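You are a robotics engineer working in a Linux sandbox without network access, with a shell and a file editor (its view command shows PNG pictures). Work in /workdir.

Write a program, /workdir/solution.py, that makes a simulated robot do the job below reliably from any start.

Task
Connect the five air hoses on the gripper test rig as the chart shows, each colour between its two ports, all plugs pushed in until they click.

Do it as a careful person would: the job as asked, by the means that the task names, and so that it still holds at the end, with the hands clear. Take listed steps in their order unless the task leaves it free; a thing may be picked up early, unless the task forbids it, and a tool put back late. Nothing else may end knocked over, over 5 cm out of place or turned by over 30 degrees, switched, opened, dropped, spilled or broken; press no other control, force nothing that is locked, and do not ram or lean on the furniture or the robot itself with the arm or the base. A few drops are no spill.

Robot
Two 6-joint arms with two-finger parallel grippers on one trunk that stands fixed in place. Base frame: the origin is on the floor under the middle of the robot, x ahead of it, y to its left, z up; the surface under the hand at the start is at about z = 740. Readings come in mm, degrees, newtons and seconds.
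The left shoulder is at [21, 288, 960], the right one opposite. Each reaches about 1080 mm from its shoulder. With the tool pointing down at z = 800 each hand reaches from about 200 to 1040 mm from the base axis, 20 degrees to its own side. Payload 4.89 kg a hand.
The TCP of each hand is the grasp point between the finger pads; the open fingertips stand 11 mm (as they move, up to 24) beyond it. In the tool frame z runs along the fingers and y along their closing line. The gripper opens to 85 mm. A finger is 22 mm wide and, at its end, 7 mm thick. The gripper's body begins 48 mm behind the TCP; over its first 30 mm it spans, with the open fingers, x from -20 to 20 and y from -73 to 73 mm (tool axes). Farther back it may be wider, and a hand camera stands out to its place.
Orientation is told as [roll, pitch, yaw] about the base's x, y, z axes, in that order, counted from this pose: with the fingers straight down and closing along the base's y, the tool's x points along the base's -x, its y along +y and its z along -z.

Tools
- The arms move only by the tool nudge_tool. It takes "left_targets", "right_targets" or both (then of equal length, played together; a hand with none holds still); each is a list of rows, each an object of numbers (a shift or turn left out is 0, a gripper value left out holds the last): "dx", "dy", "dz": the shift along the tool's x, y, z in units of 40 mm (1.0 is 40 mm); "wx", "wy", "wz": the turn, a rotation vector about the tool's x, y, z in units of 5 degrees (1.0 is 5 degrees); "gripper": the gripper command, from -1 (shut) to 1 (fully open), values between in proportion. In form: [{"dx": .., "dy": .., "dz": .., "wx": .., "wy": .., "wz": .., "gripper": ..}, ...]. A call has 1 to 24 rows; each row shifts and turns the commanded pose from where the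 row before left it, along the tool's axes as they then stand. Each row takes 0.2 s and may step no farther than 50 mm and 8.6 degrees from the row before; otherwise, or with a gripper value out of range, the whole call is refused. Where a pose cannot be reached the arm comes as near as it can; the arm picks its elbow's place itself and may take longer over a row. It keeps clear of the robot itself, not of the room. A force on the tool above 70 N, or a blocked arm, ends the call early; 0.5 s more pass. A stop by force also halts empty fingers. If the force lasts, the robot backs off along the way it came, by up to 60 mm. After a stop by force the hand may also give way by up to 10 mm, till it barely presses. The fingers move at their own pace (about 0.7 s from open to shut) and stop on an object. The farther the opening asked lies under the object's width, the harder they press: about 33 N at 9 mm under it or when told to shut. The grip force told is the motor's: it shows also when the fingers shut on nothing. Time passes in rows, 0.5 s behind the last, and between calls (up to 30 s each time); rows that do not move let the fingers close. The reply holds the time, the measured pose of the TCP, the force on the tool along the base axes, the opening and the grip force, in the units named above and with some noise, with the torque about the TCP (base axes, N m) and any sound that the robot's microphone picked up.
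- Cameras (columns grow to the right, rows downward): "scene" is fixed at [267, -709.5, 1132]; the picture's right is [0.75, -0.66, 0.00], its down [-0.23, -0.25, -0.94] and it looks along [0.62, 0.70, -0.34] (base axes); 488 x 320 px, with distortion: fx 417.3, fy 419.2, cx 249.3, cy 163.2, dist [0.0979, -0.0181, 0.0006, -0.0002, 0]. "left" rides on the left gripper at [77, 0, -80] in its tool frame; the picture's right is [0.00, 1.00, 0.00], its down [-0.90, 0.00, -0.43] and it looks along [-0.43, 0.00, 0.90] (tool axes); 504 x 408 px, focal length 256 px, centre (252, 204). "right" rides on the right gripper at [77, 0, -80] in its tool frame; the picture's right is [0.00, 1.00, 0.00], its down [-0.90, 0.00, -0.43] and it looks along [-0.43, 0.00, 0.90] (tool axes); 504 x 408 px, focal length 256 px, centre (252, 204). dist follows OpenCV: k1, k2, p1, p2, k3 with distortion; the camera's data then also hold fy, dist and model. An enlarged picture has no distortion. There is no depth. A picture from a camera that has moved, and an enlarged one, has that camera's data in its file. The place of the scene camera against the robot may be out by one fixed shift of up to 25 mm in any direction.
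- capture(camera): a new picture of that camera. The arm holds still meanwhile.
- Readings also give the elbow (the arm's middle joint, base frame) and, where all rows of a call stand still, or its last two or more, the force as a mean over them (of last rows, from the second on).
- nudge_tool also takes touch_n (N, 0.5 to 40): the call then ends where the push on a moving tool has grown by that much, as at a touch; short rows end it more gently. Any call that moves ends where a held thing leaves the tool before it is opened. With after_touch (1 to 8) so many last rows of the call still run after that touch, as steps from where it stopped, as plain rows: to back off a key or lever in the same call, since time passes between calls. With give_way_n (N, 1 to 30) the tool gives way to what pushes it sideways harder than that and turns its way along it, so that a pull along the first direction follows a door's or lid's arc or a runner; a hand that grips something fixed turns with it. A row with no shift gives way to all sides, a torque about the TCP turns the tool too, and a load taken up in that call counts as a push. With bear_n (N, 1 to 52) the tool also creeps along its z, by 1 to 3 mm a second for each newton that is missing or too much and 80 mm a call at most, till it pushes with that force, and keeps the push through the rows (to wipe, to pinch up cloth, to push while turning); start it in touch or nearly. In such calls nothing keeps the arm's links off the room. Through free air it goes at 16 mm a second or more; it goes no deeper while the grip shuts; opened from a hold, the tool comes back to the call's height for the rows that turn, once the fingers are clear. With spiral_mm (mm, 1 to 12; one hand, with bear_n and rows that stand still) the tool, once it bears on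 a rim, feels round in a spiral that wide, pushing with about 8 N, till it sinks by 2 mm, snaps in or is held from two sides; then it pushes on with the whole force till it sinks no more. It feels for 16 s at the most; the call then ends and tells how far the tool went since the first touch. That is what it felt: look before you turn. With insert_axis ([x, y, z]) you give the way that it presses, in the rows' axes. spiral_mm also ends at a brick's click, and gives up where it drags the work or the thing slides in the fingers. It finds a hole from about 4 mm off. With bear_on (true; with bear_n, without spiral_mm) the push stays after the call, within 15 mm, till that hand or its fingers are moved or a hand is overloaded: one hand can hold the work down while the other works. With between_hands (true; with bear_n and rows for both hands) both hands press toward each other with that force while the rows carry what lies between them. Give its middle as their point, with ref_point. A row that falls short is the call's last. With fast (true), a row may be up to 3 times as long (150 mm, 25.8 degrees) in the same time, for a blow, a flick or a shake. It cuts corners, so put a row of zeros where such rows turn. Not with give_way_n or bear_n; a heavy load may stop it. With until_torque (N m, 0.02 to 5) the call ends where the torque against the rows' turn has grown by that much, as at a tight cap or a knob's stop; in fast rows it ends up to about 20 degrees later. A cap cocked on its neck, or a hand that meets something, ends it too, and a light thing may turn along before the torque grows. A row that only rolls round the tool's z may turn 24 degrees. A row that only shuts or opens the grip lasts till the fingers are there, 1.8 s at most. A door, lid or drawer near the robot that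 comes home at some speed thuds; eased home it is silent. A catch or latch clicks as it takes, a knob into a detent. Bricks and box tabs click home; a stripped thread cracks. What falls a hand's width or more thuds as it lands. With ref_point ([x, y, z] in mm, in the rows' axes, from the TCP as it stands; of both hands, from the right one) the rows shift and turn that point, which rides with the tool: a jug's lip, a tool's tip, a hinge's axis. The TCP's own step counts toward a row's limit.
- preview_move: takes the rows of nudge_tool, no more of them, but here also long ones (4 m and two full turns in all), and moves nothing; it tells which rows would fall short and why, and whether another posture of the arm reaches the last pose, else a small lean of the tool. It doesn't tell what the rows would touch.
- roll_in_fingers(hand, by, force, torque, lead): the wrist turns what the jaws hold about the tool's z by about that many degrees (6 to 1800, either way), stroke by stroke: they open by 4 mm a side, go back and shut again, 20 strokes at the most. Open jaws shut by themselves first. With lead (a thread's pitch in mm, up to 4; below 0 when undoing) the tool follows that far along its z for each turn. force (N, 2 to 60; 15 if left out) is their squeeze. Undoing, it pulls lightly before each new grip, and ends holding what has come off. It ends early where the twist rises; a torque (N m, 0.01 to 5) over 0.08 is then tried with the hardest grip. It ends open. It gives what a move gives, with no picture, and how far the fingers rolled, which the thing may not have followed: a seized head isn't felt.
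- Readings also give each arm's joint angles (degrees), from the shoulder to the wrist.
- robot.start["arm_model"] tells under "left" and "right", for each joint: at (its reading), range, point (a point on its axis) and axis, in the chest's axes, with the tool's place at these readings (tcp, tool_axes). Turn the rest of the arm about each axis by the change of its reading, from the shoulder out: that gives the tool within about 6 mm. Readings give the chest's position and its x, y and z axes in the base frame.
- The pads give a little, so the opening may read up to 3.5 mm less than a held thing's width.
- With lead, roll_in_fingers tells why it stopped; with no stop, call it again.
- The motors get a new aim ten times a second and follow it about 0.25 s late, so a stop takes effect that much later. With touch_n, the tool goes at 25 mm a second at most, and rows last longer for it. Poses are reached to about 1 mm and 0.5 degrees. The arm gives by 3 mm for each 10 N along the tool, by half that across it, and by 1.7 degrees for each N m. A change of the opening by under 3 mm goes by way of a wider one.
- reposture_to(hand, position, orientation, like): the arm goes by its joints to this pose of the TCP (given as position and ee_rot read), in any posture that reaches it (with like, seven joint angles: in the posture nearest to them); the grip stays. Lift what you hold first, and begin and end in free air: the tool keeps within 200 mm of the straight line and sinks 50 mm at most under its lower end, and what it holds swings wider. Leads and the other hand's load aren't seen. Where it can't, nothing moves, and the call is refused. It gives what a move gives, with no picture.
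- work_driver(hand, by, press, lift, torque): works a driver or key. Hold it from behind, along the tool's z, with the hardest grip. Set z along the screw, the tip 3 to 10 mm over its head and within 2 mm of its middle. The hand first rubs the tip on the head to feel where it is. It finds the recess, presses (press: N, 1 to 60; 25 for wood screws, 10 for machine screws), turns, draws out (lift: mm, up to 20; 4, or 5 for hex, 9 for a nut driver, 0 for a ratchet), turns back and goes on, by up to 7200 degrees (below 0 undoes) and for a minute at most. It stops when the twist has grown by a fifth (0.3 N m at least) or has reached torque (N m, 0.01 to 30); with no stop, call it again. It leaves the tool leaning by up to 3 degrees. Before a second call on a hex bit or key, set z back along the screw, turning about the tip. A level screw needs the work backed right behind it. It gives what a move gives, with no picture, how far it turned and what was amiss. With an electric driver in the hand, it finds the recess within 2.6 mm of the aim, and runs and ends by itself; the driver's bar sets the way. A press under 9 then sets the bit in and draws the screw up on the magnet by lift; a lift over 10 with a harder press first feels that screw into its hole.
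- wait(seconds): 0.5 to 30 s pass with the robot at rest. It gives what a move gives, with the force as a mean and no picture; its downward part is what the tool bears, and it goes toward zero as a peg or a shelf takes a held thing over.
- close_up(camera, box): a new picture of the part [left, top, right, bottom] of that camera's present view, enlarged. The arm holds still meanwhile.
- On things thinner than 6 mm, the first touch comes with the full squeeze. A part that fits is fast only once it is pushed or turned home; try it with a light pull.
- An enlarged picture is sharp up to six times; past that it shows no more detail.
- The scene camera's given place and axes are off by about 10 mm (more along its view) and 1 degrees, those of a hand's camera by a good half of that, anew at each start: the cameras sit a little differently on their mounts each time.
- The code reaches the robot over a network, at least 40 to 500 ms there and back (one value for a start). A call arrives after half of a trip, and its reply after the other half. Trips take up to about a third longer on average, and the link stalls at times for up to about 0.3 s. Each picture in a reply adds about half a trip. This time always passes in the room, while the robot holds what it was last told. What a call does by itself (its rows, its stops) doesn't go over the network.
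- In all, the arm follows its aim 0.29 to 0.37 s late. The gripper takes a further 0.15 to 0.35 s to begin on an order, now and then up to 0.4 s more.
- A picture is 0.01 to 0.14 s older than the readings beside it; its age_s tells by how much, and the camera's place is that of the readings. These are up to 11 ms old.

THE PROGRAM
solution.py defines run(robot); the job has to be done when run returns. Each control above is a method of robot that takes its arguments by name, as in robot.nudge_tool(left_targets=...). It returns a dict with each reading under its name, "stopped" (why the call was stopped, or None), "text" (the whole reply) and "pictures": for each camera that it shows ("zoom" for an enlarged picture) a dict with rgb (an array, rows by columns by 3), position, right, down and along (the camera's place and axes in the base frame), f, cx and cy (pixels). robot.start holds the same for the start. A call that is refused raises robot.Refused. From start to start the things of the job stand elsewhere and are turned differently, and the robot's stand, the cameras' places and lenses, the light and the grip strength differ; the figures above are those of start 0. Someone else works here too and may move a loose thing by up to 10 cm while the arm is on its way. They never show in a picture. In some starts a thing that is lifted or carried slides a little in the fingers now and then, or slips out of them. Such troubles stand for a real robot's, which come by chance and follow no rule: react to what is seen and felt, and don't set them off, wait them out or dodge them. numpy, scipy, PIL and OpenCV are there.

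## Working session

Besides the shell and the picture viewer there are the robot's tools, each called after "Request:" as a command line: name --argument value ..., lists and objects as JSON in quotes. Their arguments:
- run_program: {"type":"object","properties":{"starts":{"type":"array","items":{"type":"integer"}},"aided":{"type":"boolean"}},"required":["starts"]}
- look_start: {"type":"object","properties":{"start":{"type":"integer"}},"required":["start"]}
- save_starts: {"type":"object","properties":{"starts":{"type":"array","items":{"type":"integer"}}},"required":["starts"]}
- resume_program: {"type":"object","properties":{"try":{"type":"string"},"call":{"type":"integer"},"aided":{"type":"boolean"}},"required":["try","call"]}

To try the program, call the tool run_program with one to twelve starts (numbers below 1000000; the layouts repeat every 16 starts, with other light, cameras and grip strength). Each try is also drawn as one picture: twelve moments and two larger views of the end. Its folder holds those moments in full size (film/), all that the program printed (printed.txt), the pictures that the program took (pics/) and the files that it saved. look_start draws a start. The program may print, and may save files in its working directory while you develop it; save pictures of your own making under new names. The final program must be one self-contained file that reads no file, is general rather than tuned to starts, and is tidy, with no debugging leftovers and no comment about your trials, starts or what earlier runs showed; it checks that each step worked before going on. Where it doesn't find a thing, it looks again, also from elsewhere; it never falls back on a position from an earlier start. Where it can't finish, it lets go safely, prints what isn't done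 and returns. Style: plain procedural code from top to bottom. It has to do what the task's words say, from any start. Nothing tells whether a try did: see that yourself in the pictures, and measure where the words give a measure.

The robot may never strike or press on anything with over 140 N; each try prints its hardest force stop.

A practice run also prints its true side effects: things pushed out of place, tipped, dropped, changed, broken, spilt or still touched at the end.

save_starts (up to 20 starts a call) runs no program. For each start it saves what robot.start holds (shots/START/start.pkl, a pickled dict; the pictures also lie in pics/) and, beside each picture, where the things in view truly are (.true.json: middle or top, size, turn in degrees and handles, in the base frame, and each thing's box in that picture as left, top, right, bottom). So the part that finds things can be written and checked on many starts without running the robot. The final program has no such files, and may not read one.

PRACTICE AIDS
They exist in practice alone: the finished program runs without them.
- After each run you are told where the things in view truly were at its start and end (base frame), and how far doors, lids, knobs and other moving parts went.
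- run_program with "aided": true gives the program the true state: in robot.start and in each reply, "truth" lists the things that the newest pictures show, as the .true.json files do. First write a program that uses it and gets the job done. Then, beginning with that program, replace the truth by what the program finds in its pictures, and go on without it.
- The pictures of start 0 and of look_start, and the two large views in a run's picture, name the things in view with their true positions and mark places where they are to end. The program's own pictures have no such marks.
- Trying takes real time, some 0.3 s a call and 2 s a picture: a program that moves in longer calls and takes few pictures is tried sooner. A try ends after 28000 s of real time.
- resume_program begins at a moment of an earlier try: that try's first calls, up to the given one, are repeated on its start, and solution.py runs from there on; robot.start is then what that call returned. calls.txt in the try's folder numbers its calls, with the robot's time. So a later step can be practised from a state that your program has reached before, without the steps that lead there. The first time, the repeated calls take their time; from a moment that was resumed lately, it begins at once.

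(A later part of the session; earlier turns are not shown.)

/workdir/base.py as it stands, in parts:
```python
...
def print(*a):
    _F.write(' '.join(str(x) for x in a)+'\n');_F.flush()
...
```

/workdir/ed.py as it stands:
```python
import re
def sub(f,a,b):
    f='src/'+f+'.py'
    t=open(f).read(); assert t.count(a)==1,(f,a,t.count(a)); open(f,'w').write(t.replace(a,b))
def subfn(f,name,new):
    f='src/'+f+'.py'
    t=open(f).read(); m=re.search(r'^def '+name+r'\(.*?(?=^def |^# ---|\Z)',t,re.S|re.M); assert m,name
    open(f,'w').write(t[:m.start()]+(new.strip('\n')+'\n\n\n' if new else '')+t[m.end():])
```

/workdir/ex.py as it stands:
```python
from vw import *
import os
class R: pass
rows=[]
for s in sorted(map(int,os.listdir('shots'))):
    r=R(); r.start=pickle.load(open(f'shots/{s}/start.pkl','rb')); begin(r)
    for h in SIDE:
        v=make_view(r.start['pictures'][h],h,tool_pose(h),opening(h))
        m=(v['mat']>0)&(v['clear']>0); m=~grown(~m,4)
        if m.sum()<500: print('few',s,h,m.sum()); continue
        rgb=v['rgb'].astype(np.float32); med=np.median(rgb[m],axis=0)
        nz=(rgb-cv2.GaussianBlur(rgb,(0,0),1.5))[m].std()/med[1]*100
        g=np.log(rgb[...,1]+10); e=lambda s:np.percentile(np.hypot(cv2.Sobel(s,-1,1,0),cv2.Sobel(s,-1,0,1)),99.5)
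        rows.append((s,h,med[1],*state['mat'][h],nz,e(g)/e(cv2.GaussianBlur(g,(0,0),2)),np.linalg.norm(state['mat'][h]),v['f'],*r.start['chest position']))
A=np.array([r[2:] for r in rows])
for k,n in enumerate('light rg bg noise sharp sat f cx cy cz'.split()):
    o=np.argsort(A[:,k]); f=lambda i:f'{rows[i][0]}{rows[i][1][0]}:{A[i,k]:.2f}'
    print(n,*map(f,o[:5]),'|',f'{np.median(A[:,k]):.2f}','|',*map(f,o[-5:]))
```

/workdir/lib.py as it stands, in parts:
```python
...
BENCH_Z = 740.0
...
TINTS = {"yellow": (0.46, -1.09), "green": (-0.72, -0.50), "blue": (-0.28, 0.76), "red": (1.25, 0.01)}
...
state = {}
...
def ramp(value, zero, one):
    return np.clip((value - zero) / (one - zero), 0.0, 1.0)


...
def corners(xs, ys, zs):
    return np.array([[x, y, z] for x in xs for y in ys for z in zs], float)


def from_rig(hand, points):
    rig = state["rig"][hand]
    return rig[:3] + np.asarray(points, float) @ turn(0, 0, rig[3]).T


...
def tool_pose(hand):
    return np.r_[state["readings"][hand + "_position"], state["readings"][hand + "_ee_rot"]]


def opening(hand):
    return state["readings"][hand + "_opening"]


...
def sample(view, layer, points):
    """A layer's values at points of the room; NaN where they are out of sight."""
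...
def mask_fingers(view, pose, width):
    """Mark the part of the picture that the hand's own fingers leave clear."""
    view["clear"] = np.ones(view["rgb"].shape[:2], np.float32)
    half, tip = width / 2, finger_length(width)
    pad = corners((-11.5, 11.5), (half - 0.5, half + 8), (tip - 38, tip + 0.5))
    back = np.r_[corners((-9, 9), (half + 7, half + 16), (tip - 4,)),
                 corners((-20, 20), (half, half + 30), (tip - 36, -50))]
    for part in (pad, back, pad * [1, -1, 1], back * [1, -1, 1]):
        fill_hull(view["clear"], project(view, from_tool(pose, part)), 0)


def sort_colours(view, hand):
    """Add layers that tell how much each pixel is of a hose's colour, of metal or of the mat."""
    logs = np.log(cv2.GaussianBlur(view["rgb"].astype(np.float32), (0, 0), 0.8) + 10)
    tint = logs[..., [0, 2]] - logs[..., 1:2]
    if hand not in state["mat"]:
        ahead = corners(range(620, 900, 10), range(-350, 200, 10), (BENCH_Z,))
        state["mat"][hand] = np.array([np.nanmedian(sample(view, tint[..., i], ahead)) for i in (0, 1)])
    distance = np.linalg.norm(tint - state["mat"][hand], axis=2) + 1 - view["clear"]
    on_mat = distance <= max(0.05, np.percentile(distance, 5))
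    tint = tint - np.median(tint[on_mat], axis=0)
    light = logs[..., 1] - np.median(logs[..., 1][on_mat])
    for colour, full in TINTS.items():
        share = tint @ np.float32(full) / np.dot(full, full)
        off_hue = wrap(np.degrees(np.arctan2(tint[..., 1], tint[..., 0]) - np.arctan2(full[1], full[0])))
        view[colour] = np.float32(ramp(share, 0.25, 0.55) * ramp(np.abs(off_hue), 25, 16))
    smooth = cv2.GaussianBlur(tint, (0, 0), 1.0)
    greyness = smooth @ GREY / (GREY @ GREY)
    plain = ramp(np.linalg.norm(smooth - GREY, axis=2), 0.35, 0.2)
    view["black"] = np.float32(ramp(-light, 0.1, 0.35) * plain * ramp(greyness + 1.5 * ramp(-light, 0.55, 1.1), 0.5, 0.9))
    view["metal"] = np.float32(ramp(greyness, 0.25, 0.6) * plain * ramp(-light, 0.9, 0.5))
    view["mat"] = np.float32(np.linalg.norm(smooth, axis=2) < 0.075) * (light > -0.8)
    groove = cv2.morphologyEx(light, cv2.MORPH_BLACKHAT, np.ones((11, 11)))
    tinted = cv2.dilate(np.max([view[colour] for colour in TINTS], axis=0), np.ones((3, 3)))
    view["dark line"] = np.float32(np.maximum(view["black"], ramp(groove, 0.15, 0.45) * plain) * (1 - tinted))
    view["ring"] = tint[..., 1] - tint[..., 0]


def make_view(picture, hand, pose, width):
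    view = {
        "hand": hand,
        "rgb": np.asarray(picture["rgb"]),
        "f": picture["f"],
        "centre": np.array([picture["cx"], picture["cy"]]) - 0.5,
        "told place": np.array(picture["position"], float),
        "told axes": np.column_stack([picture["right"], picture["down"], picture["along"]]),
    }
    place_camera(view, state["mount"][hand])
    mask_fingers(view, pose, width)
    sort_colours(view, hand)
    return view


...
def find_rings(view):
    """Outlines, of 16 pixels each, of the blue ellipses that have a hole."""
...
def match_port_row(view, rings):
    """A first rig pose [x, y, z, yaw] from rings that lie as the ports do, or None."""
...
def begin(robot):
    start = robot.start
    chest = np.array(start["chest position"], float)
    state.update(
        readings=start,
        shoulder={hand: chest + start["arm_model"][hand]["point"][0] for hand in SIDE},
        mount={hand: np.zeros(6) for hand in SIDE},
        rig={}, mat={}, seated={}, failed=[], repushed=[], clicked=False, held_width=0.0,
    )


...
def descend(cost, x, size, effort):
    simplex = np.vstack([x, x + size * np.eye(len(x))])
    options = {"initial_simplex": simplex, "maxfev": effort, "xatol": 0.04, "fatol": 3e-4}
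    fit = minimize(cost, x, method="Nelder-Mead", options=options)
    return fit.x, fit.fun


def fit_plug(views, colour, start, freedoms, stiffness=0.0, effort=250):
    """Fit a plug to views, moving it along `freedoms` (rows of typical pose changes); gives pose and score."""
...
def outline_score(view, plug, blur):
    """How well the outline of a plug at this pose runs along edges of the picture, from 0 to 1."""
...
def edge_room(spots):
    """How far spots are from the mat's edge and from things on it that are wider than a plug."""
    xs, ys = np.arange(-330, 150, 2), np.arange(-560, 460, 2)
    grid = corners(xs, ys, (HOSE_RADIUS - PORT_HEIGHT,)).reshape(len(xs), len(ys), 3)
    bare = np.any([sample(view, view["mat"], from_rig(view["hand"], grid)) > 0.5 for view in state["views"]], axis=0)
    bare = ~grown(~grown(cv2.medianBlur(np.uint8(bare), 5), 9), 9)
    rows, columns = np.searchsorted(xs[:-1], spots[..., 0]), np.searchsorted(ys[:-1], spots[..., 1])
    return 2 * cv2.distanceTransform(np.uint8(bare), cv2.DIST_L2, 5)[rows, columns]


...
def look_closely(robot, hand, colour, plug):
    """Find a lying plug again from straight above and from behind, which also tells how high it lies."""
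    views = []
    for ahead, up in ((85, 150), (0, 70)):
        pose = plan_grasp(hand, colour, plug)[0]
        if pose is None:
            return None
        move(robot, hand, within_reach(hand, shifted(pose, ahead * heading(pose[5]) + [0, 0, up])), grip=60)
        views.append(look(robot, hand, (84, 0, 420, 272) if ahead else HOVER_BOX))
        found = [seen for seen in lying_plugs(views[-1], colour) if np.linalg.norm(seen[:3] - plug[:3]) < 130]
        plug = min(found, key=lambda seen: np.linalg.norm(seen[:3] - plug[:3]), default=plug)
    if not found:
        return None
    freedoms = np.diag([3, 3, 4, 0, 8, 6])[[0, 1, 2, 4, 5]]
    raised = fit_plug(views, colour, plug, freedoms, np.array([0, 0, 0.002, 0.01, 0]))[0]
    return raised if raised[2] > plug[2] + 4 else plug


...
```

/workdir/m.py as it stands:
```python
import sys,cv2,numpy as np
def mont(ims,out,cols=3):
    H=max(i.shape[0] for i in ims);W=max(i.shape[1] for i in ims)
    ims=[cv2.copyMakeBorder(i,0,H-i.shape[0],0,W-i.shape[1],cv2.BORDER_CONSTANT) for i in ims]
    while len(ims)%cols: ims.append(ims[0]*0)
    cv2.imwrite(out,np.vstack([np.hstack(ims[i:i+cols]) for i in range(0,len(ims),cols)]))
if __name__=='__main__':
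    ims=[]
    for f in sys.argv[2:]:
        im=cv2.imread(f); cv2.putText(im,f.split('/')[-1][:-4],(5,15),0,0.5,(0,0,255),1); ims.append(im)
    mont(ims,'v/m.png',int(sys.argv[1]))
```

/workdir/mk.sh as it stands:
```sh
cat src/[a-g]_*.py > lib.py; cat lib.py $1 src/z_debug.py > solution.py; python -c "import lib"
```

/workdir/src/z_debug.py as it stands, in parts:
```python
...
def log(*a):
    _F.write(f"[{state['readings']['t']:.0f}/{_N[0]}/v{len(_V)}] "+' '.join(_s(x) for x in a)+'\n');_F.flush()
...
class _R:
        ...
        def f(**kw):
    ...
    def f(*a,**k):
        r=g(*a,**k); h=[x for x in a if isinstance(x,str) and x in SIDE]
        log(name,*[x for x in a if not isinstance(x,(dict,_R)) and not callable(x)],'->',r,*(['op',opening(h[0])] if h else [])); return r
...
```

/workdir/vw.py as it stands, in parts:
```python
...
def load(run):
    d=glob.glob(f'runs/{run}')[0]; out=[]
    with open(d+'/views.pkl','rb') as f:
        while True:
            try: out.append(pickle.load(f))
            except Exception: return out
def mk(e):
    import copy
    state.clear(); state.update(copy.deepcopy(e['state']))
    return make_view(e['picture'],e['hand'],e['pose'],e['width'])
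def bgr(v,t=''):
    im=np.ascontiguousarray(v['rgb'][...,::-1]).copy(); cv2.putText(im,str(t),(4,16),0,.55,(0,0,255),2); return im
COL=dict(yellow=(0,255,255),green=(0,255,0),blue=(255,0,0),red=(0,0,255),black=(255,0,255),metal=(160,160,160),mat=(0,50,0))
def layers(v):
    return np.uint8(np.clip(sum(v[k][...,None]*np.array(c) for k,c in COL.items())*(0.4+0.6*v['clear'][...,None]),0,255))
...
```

Request:
resume_program --try "023_start263" --call 140

```text
start 263: the program ran to its end; ended at 324 s after 9 calls; force stops 0; side effects: green hose a is still touched; picture: runs/026_start263/film.png
truly, at the start (base frame, mm): blue air hose middle [817.0, 197.0, 743.0]; blue hose plug middle [660.0, 185.0, 748.0], turned 106.0 degrees; blue hose plug middle [966.0, 244.0, 748.0], turned 157.0 degrees; red air hose middle [908.0, -349.0, 744.0]; red hose plug middle [752.0, -368.0, 748.0], turned 11.0 degrees; red hose plug middle [1066.0, -346.0, 748.0], turned 98.0 degrees; black air hose middle [828.0, -334.0, 744.0]; black hose plug middle [670.0, -336.0, 748.0], turned 75.0 degrees; black hose plug middle [985.0, -320.0, 748.0], turned 10.0 degrees; green air hose middle [895.0, 169.0, 743.0]; green hose plug middle [738.0, 145.0, 748.0], turned 146.0 degrees; green hose plug middle [1051.0, 194.0, 748.0], turned 130.0 degrees; yellow air hose middle [777.0, -58.0, 743.0]; yellow hose plug middle [801.0, 99.0, 748.0], turned 5.0 degrees; yellow hose plug middle [753.0, -215.0, 748.0], turned 32.0 degrees; vial case middle [732.0, -435.0, 749.0], turned -4.0 degrees
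truly, at the end (base frame, mm): blue air hose middle [816.0, 198.0, 743.0]; blue hose plug middle [659.0, 185.0, 748.0], turned 101.0 degrees; blue hose plug middle [966.0, 244.0, 748.0], turned 135.0 degrees; red air hose middle [908.0, -349.0, 744.0]; red hose plug middle [752.0, -368.0, 748.0], turned 11.0 degrees; red hose plug middle [1066.0, -346.0, 748.0], turned 98.0 degrees; black air hose middle [828.0, -334.0, 744.0]; black hose plug middle [670.0, -336.0, 748.0], turned 75.0 degrees; black hose plug middle [985.0, -320.0, 748.0], turned 10.0 degrees; green air hose middle [670.0, -82.0, 743.0]; green hose plug middle [677.0, -238.0, 753.0], turned -84.0 degrees; green hose plug middle [670.0, 77.0, 748.0], turned 141.0 degrees; yellow air hose middle [749.0, -180.0, 766.0]; yellow hose plug middle [827.0, -103.0, 785.0], turned -90.0 degrees; yellow hose plug middle [827.0, -244.0, 785.0], turned -94.0 degrees; vial case middle [732.0, -435.0, 749.0], turned -4.0 degrees
truly, parts that move: white mailer left front ear turns from 90 (shut) to 0 (open) degrees: -0 at the start, -0 to -0 on the way, -0 at the end
open pitch -16.6 roll 1 [-1.7 -0.7 13.3] 0.42 28.4 0.0 [ 676.7 -228.   765.3   -0.3   -9.9  -87.5]
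w 22 pitch -17.5 roll 0 [-2.5 -1.6 14.2] 0.44 22.2 0.0 [ 677.3 -228.   765.5    0.    -9.8  -87.6]
w 18 pitch -18.0 roll 0 [-2.8  0.2 14.7] 0.45 17.9 0.5 [ 676.9 -227.6  765.7    0.    -9.7  -87.6]
w 14 pitch -17.2 roll 2 [-2.5 -0.1 14.2] 0.44 17.1 17.3 [ 677.  -227.6  765.7    0.    -9.7  -87.6]
w 5.5 pitch -19.2 roll 59 [-3.3  0.  14.7] 0.43 17.1 40.1 [ 676.4 -227.7  765.5    0.    -9.7  -87.6]
```

```bash
cd /workdir && python vw.py '026_start263' 0 1 2 3 4
```

```text
(no output)
```

View /workdir/v/m.png

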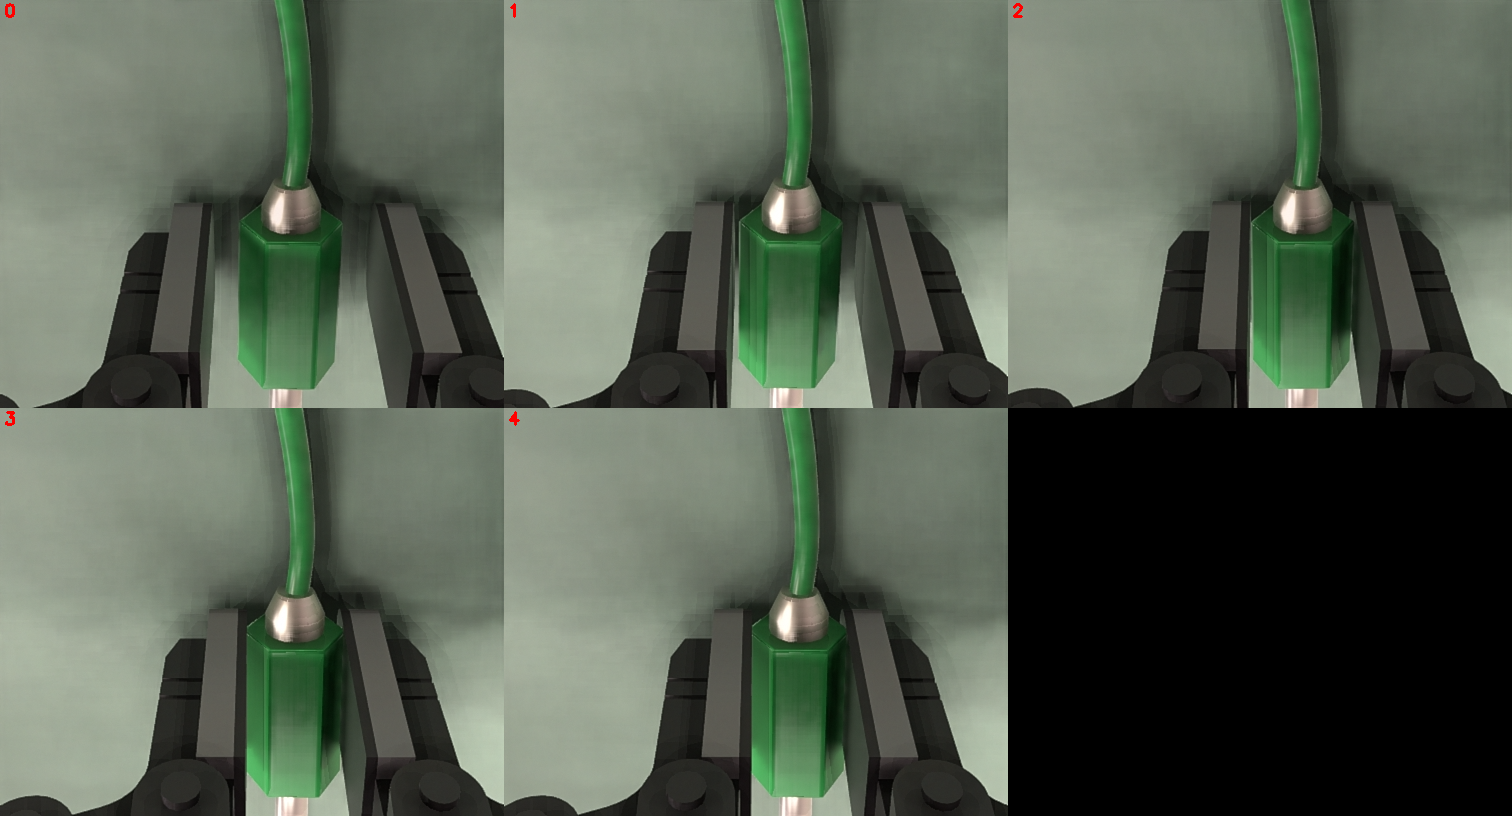

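```bash
cd /workdir && nproc && cat > t12.py <<'E'
from vw import *
import re,time
from multiprocessing import Pool
def one(d):
    cv2.setNumThreads(1)
    L=load(d[5:]); T=open(d+'/out.txt').read().split('\n'); out=[]
    for k,l in enumerate(T):
        if 'look_closely' not in l or 'None' in l: continue
        m=re.findall(r'\[([^\]]*)\]',l); i=int(m[0].split('v')[1]); col=l.split()[3]; plug=np.array(list(map(float,m[2].split())))
        held=np.nan
        for x in T[k+1:]:
            if 'advance' in x: break
            if 'held_plug' in x: held=float(re.findall(r'\[([^\]]*)\]',x)[2].split()[4]); break
        V=[mk(L[i-2]),mk(L[i-1])]
        fr=np.diag([3,3,4,0,8,6])[[0,1,2,4,5]]
        t=time.time()
        a=fit_plug(V,col,plug,fr,np.array([0,0,0.002,0.01,0]))[0]
        b=fit_plug(V,col,plug,fr,np.array([0,0,0.002,0.001,0]))[0]
        fits=[]
        for roll in (0,30):
            c=b+[0,0,0,roll,0,0]
            for blur in (2.0,1.2):
                steps=np.diag([.6,.6,1.5,6,4,1.])*blur/2
                x,cost=descend(lambda x:-sum(outline_score(v,c+x@steps,blur) for v in V),np.zeros(6),1.0,250); c=c+x@steps
            fits.append((cost,c))
        c=min(fits,key=lambda f:f[0])[1]
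        out.append((d[5:],i,col,held,a[2]-plug[2],a[4],b[2]-plug[2],b[4],c[2]-plug[2],c[4],time.time()-t))
    return out
if __name__=='__main__':
    R=sum(Pool().map(one,sorted(glob.glob('runs/'+sys.argv[1]))),[])
    pickle.dump(R,open('/tmp/R.pkl','wb'))
    A=np.array([r[3:] for r in R]); ok=np.abs(A[:,0])<8
    print('mean',A[ok].mean(0),'sd',A[ok].std(0),'min',A[ok].min(0),'max',A[ok].max(0),sep='\n')
    for r,a in zip(R,A):
        if np.nanmax(np.abs(a[[0,4,6]]))>7: print(r[:3],a)
E
python t12.py '023*'
```

```text
2
mean
[-0.7 -0.7  0.6 -0.7  0.7 -0.7  0.6  0.9]
sd
[2.  0.7 1.5 0.7 1.8 0.6 1.6 0.3]
min
[-7.  -3.2 -3.8 -2.9 -5.2 -2.8 -2.9  0.6]
max
[5.1 1.6 5.4 1.2 6.2 1.7 5.8 2.2]
('023_start263', 30, 'green') [-31.3   3.1 -13.7   3.7 -18.8   3.5 -18.2   0.8]
('023_start263', 35, 'green') [-20.8   2.5 -13.1   2.6 -15.9   3.  -19.1   0.7]
('023_start263', 40, 'green') [-21.    3.3  -9.8   3.5 -16.2   3.6 -18.2   0.8]
('023_start263', 45, 'green') [-20.7   3.4 -11.9   3.1 -16.    3.4 -18.5   0.8]
('023_start263', 50, 'green') [-20.5   2.9 -11.8   3.  -16.9   2.9 -17.5   0.7]
```

```bash
cd /workdir && python t12.py '01[57]*'; python - <<'E'
from ed import *
sub('f_act','''    raised = fit_plug(views, colour, plug, freedoms, np.array([0, 0, 0.002, 0.01, 0]))[0]
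    return raised if raised[2] > plug[2] + 4 else plug''','''    raised = fit_plug(views, colour, plug, freedoms, np.array([0, 0, 0.002, 0.001, 0]))[0]
    return raised if raised[2] > plug[2] + 4 or abs(raised[4]) > 9 else plug''')
sub('f_act','which also tells how high it lies','which also tells its height and tilt')
E
```

```text
mean
[-0.8 -0.6  0.7 -0.5  0.8 -0.6  0.6  1.3]
sd
[2.3 0.7 1.5 0.7 1.7 0.6 1.5 0.4]
min
[-7.7 -2.6 -4.6 -2.9 -4.9 -2.4 -3.7  0.6]
max
[7.  1.1 6.4 1.1 6.9 0.8 6.7 2.9]
('015_start10', 60, 'blue') [-7.7 -0.1  1.8 -0.   2.2 -0.3  0.8  0.7]
('015_start4', 50, 'black') [-16.   -1.4   0.5  -1.3   0.2  -0.7   0.9   1.4]
('017_start100', 63, 'black') [-8.2 -0.  -6.   0.1 -7.7  1.  -5.7  1.5]
('017_start109', 71, 'red') [11.3  2.2 11.3  2.5 12.5  3.1 14.   1.5]
```

```bash
cd /workdir && python ex.py | head -3; python vw.py 023_start274 22 22L 24 24L; awk -F'[][/]' '$2>=167 && $2<=200' runs/023_start274/out.txt | cut -c1-200
```

```text
light 256r:104.00 242l:106.00 301r:106.00 249l:108.00 257r:112.00 | 147.00 | 262l:190.00 276r:193.00 258l:201.00 254l:204.00 231l:255.00
rg 245r:-0.26 7r:-0.25 285l:-0.24 300r:-0.23 265l:-0.22 | -0.14 | 240r:-0.07 298l:-0.07 205l:-0.05 313l:-0.05 231l:-0.00
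bg 205l:-0.21 295r:-0.19 312r:-0.18 312l:-0.18 214l:-0.18 | -0.11 | 280l:-0.03 285l:-0.02 7r:-0.02 265l:-0.01 231l:-0.00
[167/87/v22] advance yellow -> True
[171/90/v24] covered_length green -> 0
[171/90/v24] choose_plug green -> (left [140.4 249. -36.9 0. 0. -6.6])
[182/93/v25] look_closely left green [976.9 163.3 747.3 0. 0. -6.6] -> None op 60.50
[182/93/v25] pick_plug left green [140.4 249. -36.9 0. 0. -6.6] -> None op 60.50
[188/95/v25] advance green -> False
[191/98/v27] covered_length green -> 0
[191/98/v27] choose_plug green -> (left [-164.3 270.6 -36.9 0. 0. 174.1])
```

```bash
cd /workdir && cat > t13.py <<'E'
from vw import *
a=mk(load('023_start231')[0]); b=mk(load('023_start263')[0])
for p in (1,5,10,15,20,22,24,26,28,30,33,36,40,50,70): print(p,np.percentile(b['rgb'].reshape(-1,3),p,axis=0),np.percentile(a['rgb'].reshape(-1,3),p,axis=0))
def px(v,u,w): return v['rgb'][w-1:w+2,u-1:u+2].reshape(-1,3).mean(0)
for n,(u,w) in dict(yellow=(148,146),green=(461,138),red=(15,147),ringhole=(204,213),ring=(199,213),rigface=(190,215),knob=(200,262),mat=(420,30)).items(): print(n,px(a,u,w))
print(len(find_rings(a)),np.round(a['ring'][213,194:215],2).tolist())
ims=[cv2.resize(bgr(v)[100:304,110:362],None,fx=2,fy=2,interpolation=cv2.INTER_CUBIC) for v in (a,b)]
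mont(ims+[bgr(b)],'v/m.png',3)
E
python t13.py
```

```text
1 [3. 3. 2.] [46. 45. 43.]
5 [15. 14. 14.] [72. 71. 68.]
10 [22. 21. 20.] [85. 85. 82.]
15 [25. 23. 23.] [114. 114. 108.]
20 [31. 30. 30.] [182. 191. 177.]
22 [37. 35. 34.] [208. 222. 204.]
24 [44. 47. 45.] [228. 247. 228.]
26 [56. 61. 57.] [236. 252. 236.]
28 [71. 73. 70.] [243. 252. 243.]
30 [82. 88. 82.] [248. 253. 249.]
33 [ 92. 102.  94.] [252. 253. 252.]
36 [ 97. 108.  99.] [252. 253. 253.]
40 [101. 113. 103.] [253. 254. 253.]
50 [108. 121. 110.] [254. 254. 254.]
70 [125. 137. 127.] [255. 255. 255.]
yellow [254.3 254.4 124. ]
green [117.6 253.9 154.6]
red [254.2 107.3  97.9]
ringhole [102.7 123.6 147.6]
ring [137.7 201.3 240.8]
rigface [254.3 254.4 254.4]
knob [81.  81.7 81.2]
mat [230.9 254.7 233.4]
1 [0.0, 0.009999999776482582, 0.03999999910593033, 0.15000000596046448, 0.3700000047683716, 0.5299999713897705, 0.5099999904632568, 0.4399999976158142, 0.38999998569488525, 0.36000001430511475, 0.3400000035762787, 0.3499999940395355, 0.41999998688697815, 0.5199999809265137, 0.550000011920929, 0.38999998569488525, 0.1599999964237213, 0.05000000074505806, 0.009999999776482582, 0.0, 0.0]
```

View /workdir/v/m.png

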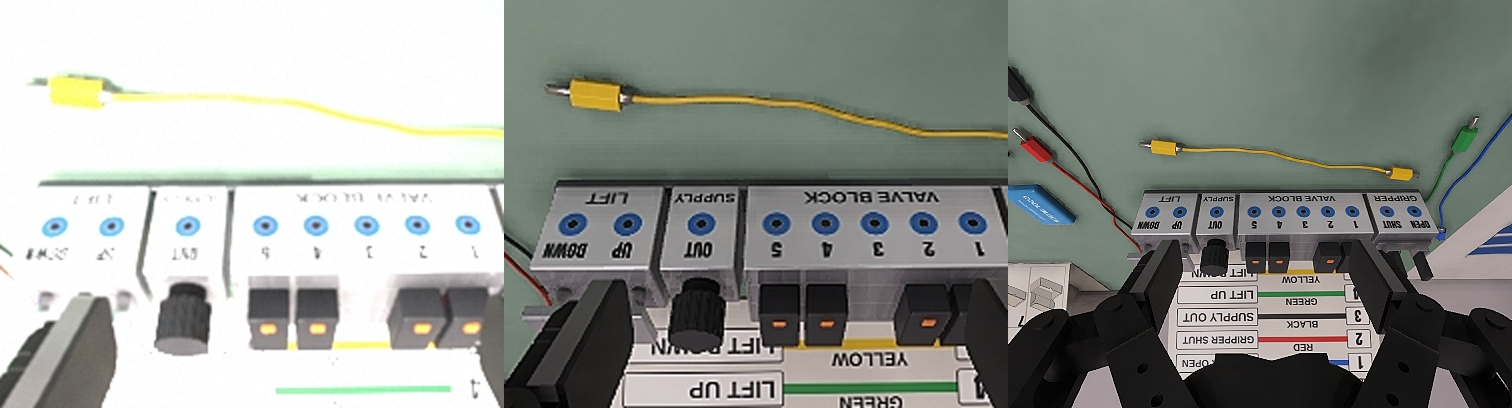

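```bash
cd /workdir && cp -r src src_023 && python - <<'E'
from ed import *
sub('c_see','''def sort_colours(view, hand):
    """Add layers that tell how much each pixel is of a hose's colour, of metal or of the mat."""
    logs = np.log(cv2.GaussianBlur(view["rgb"].astype(np.float32), (0, 0), 0.8) + 10)
    tint = logs[..., [0, 2]] - logs[..., 1:2]
    if hand not in state["mat"]:
        ahead = corners(range(620, 900, 10), range(-350, 200, 10), (BENCH_Z,))
        state["mat"][hand] = np.array([np.nanmedian(sample(view, tint[..., i], ahead)) for i in (0, 1)])
''','''def bench_median(view, layer):
    return np.nanmedian(sample(view, layer, corners(range(620, 900, 10), range(-350, 200, 10), (BENCH_Z,))))


def undo_glare(view, hand):
    """For a camera that overexposes the mat: take the haze off, and give the mat its green back."""
    rgb = view["rgb"]
    if hand not in state["glare"]:
        state["glare"][hand] = bench_median(view, rgb[..., 1]) > 225
    if state["glare"][hand]:
        clipped = ramp(cv2.GaussianBlur(rgb[..., 1], (0, 0), 0.8), 235, 248)
        rgb[:] = np.maximum(rgb - min(np.percentile(rgb, 1), 45), 0)
        rgb[..., 1] += clipped * np.maximum(1.13 * np.minimum(rgb[..., 0], rgb[..., 2]) - rgb[..., 1], 0)


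def sort_colours(view, hand):
    """Add layers that tell how much each pixel is of a hose's colour, of metal or of the mat."""
    logs = np.log(cv2.GaussianBlur(view["rgb"], (0, 0), 0.8) + 10)
    tint = logs[..., [0, 2]] - logs[..., 1:2]
    if hand not in state["mat"]:
        state["mat"][hand] = np.array([bench_median(view, tint[..., i]) for i in (0, 1)])
''')
sub('c_see','"rgb": np.asarray(picture["rgb"]),','"rgb": np.array(picture["rgb"], np.float32),')
sub('c_see','''    sort_colours(view, hand)
    return view''','''    undo_glare(view, hand)
    sort_colours(view, hand)
    return view''')
sub('c_see','rig={}, mat={},','rig={}, mat={}, glare={},')
sub('d_plug','view["rgb"].astype(np.float32)','view["rgb"]')
subfn('b_move','force','')
E
sed -i "s/np.ascontiguousarray(v\['rgb'\]\[...,::-1\]).copy()/np.ascontiguousarray(np.uint8(v['rgb'].clip(0,255))[...,::-1]).copy()/; s/state.update(copy.deepcopy(e\['state'\]))/state.update(copy.deepcopy(e['state'])); state.setdefault('glare',{h:False for h in state['mat']})/" vw.py; sh mk.sh
cat > t14.py <<'E'
from vw import *
L=load('023_start231'); ims=[]
for i in (0,1,2):
    L[i]['state']['mat']={}
    v=mk(L[i]); R=find_rings(v); print(state['glare'],state['mat'],len(R),match_port_row(v,R)); ims+=[layers(v)]
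    if i==2:
        for u,w in ((478,30),(420,110),(395,160)):
            c=v['rgb'][w-3:w+4,u-6:u+7].reshape(-1,3); c=c[np.argmin(c[:,0])]; t=np.log(c[[0,2]]+10)-np.log(c[1]+10)-state['mat']['left']; print(c,t*100,np.degrees(np.arctan2(t[1],t[0])))
mont(ims,'v/m.png',3)
E
python t14.py
```

```text
{'left': np.True_} {'left': array([-0.1, -0.1], dtype=float32)} 9 [831.5 -35.  784.5   0.3]
{'left': np.True_} {'left': array([-0.1, -0.1], dtype=float32)} 5 None
{'left': np.True_} {'left': array([-0.1, -0.1], dtype=float32)} 4 None
[ 51. 125. 207.] [-67.8  59.1] 138.89285
[ 48.  97. 174.] [-49.6  65.9] 126.95428
[ 58. 103. 167.] [-39.1  56.5] 124.67034
```

View /workdir/v/m.png

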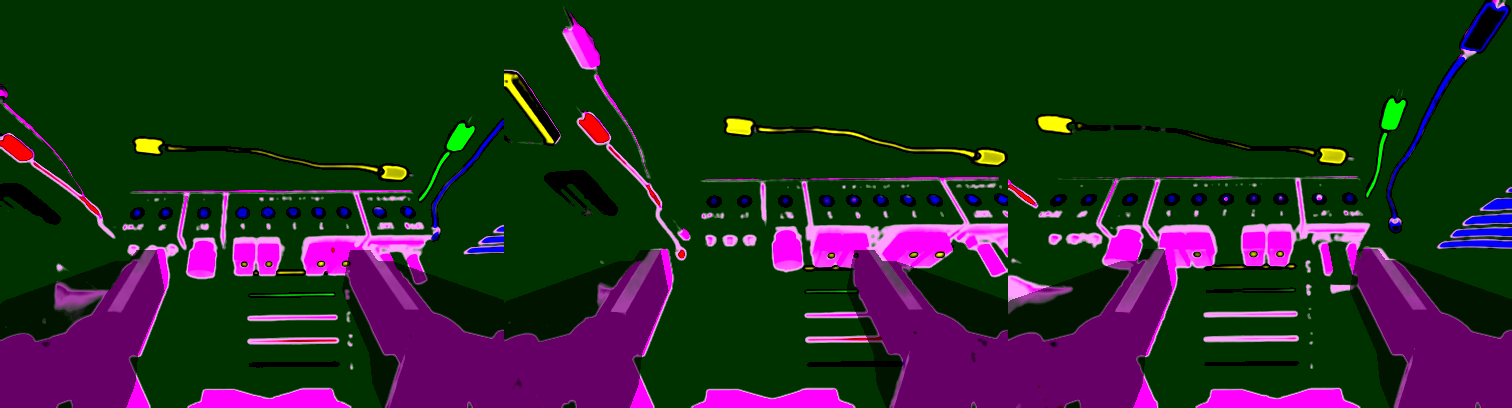

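```bash
cd /workdir && python - <<'E'
from ed import *
sub('c_see','''    for colour, full in TINTS.items():
        share = tint @ np.float32(full) / np.dot(full, full)''','''    leeway = 1.7 if state["glare"][hand] else 1.0
    for colour, full in TINTS.items():
        share = leeway * tint @ np.float32(full) / np.dot(full, full)''')
sub('c_see','ramp(np.abs(off_hue), 25, 16))','ramp(np.abs(off_hue) / leeway, 25, 16))')
sub('c_see','view["ring"] = tint[..., 1] - tint[..., 0]','view["ring"] = leeway * (tint[..., 1] - tint[..., 0])')
sub('e_plan','''    bare = np.any([sample(view, view["mat"], from_rig(view["hand"], grid)) > 0.5 for view in state["views"]], axis=0)''','''    views = [view for view in state["views"] if not state["glare"][view["hand"]]] or state["views"]
    bare = np.any([sample(view, view["mat"], from_rig(view["hand"], grid)) > 0.5 for view in views], axis=0)''')
E
cat > src/x_glare.py <<'E'

_mv0=make_view
_G={}
def make_view(picture,hand,pose,width):
    g=_G.get(hand)
    if g:
        picture['rgb']=np.uint8(np.clip(np.asarray(picture['rgb'],np.float32)*g[0]+g[1],0,255))
    return _mv0(picture,hand,pose,width)
_b0=begin
def begin(robot):
    import pickle
    _b0(robot)
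    for s,(h,lv,off) in {300:('right',340,40),301:('right',270,25),302:('left',250,20),303:('left',400,45),304:('right',235,10),305:('right',220,0)}.items():
        st=pickle.load(open(f'/workdir/shots/{s}/start.pkl','rb'))
        if np.abs(np.r_[st['left_position'],st['right_position']]-np.r_[robot.start['left_position'],robot.start['right_position']]).max()<1.5:
            v=_mv0(robot.start['pictures'][h],h,tool_pose(h),opening(h)); m=bench_median(v,v['rgb'][...,1]); _G[h]=((lv-off)/m,off); print('glare',h,_G[h])
    _b0(robot)
E
sh mk.sh src/x_glare.py; python t14.py
```

```text
{'left': np.True_} {'left': array([-0.1, -0.1], dtype=float32)} 10 [831.6 -34.9 784.5   0.2]
{'left': np.True_} {'left': array([-0.1, -0.1], dtype=float32)} 9 [831.7 -37.7 784.5   0.2]
{'left': np.True_} {'left': array([-0.1, -0.1], dtype=float32)} 9 [833.  -32.7 784.5   0.2]
[ 51. 125. 207.] [-67.8  59.1] 138.89285
[ 48.  97. 174.] [-49.6  65.9] 126.95428
[ 58. 103. 167.] [-39.1  56.5] 124.67034
```

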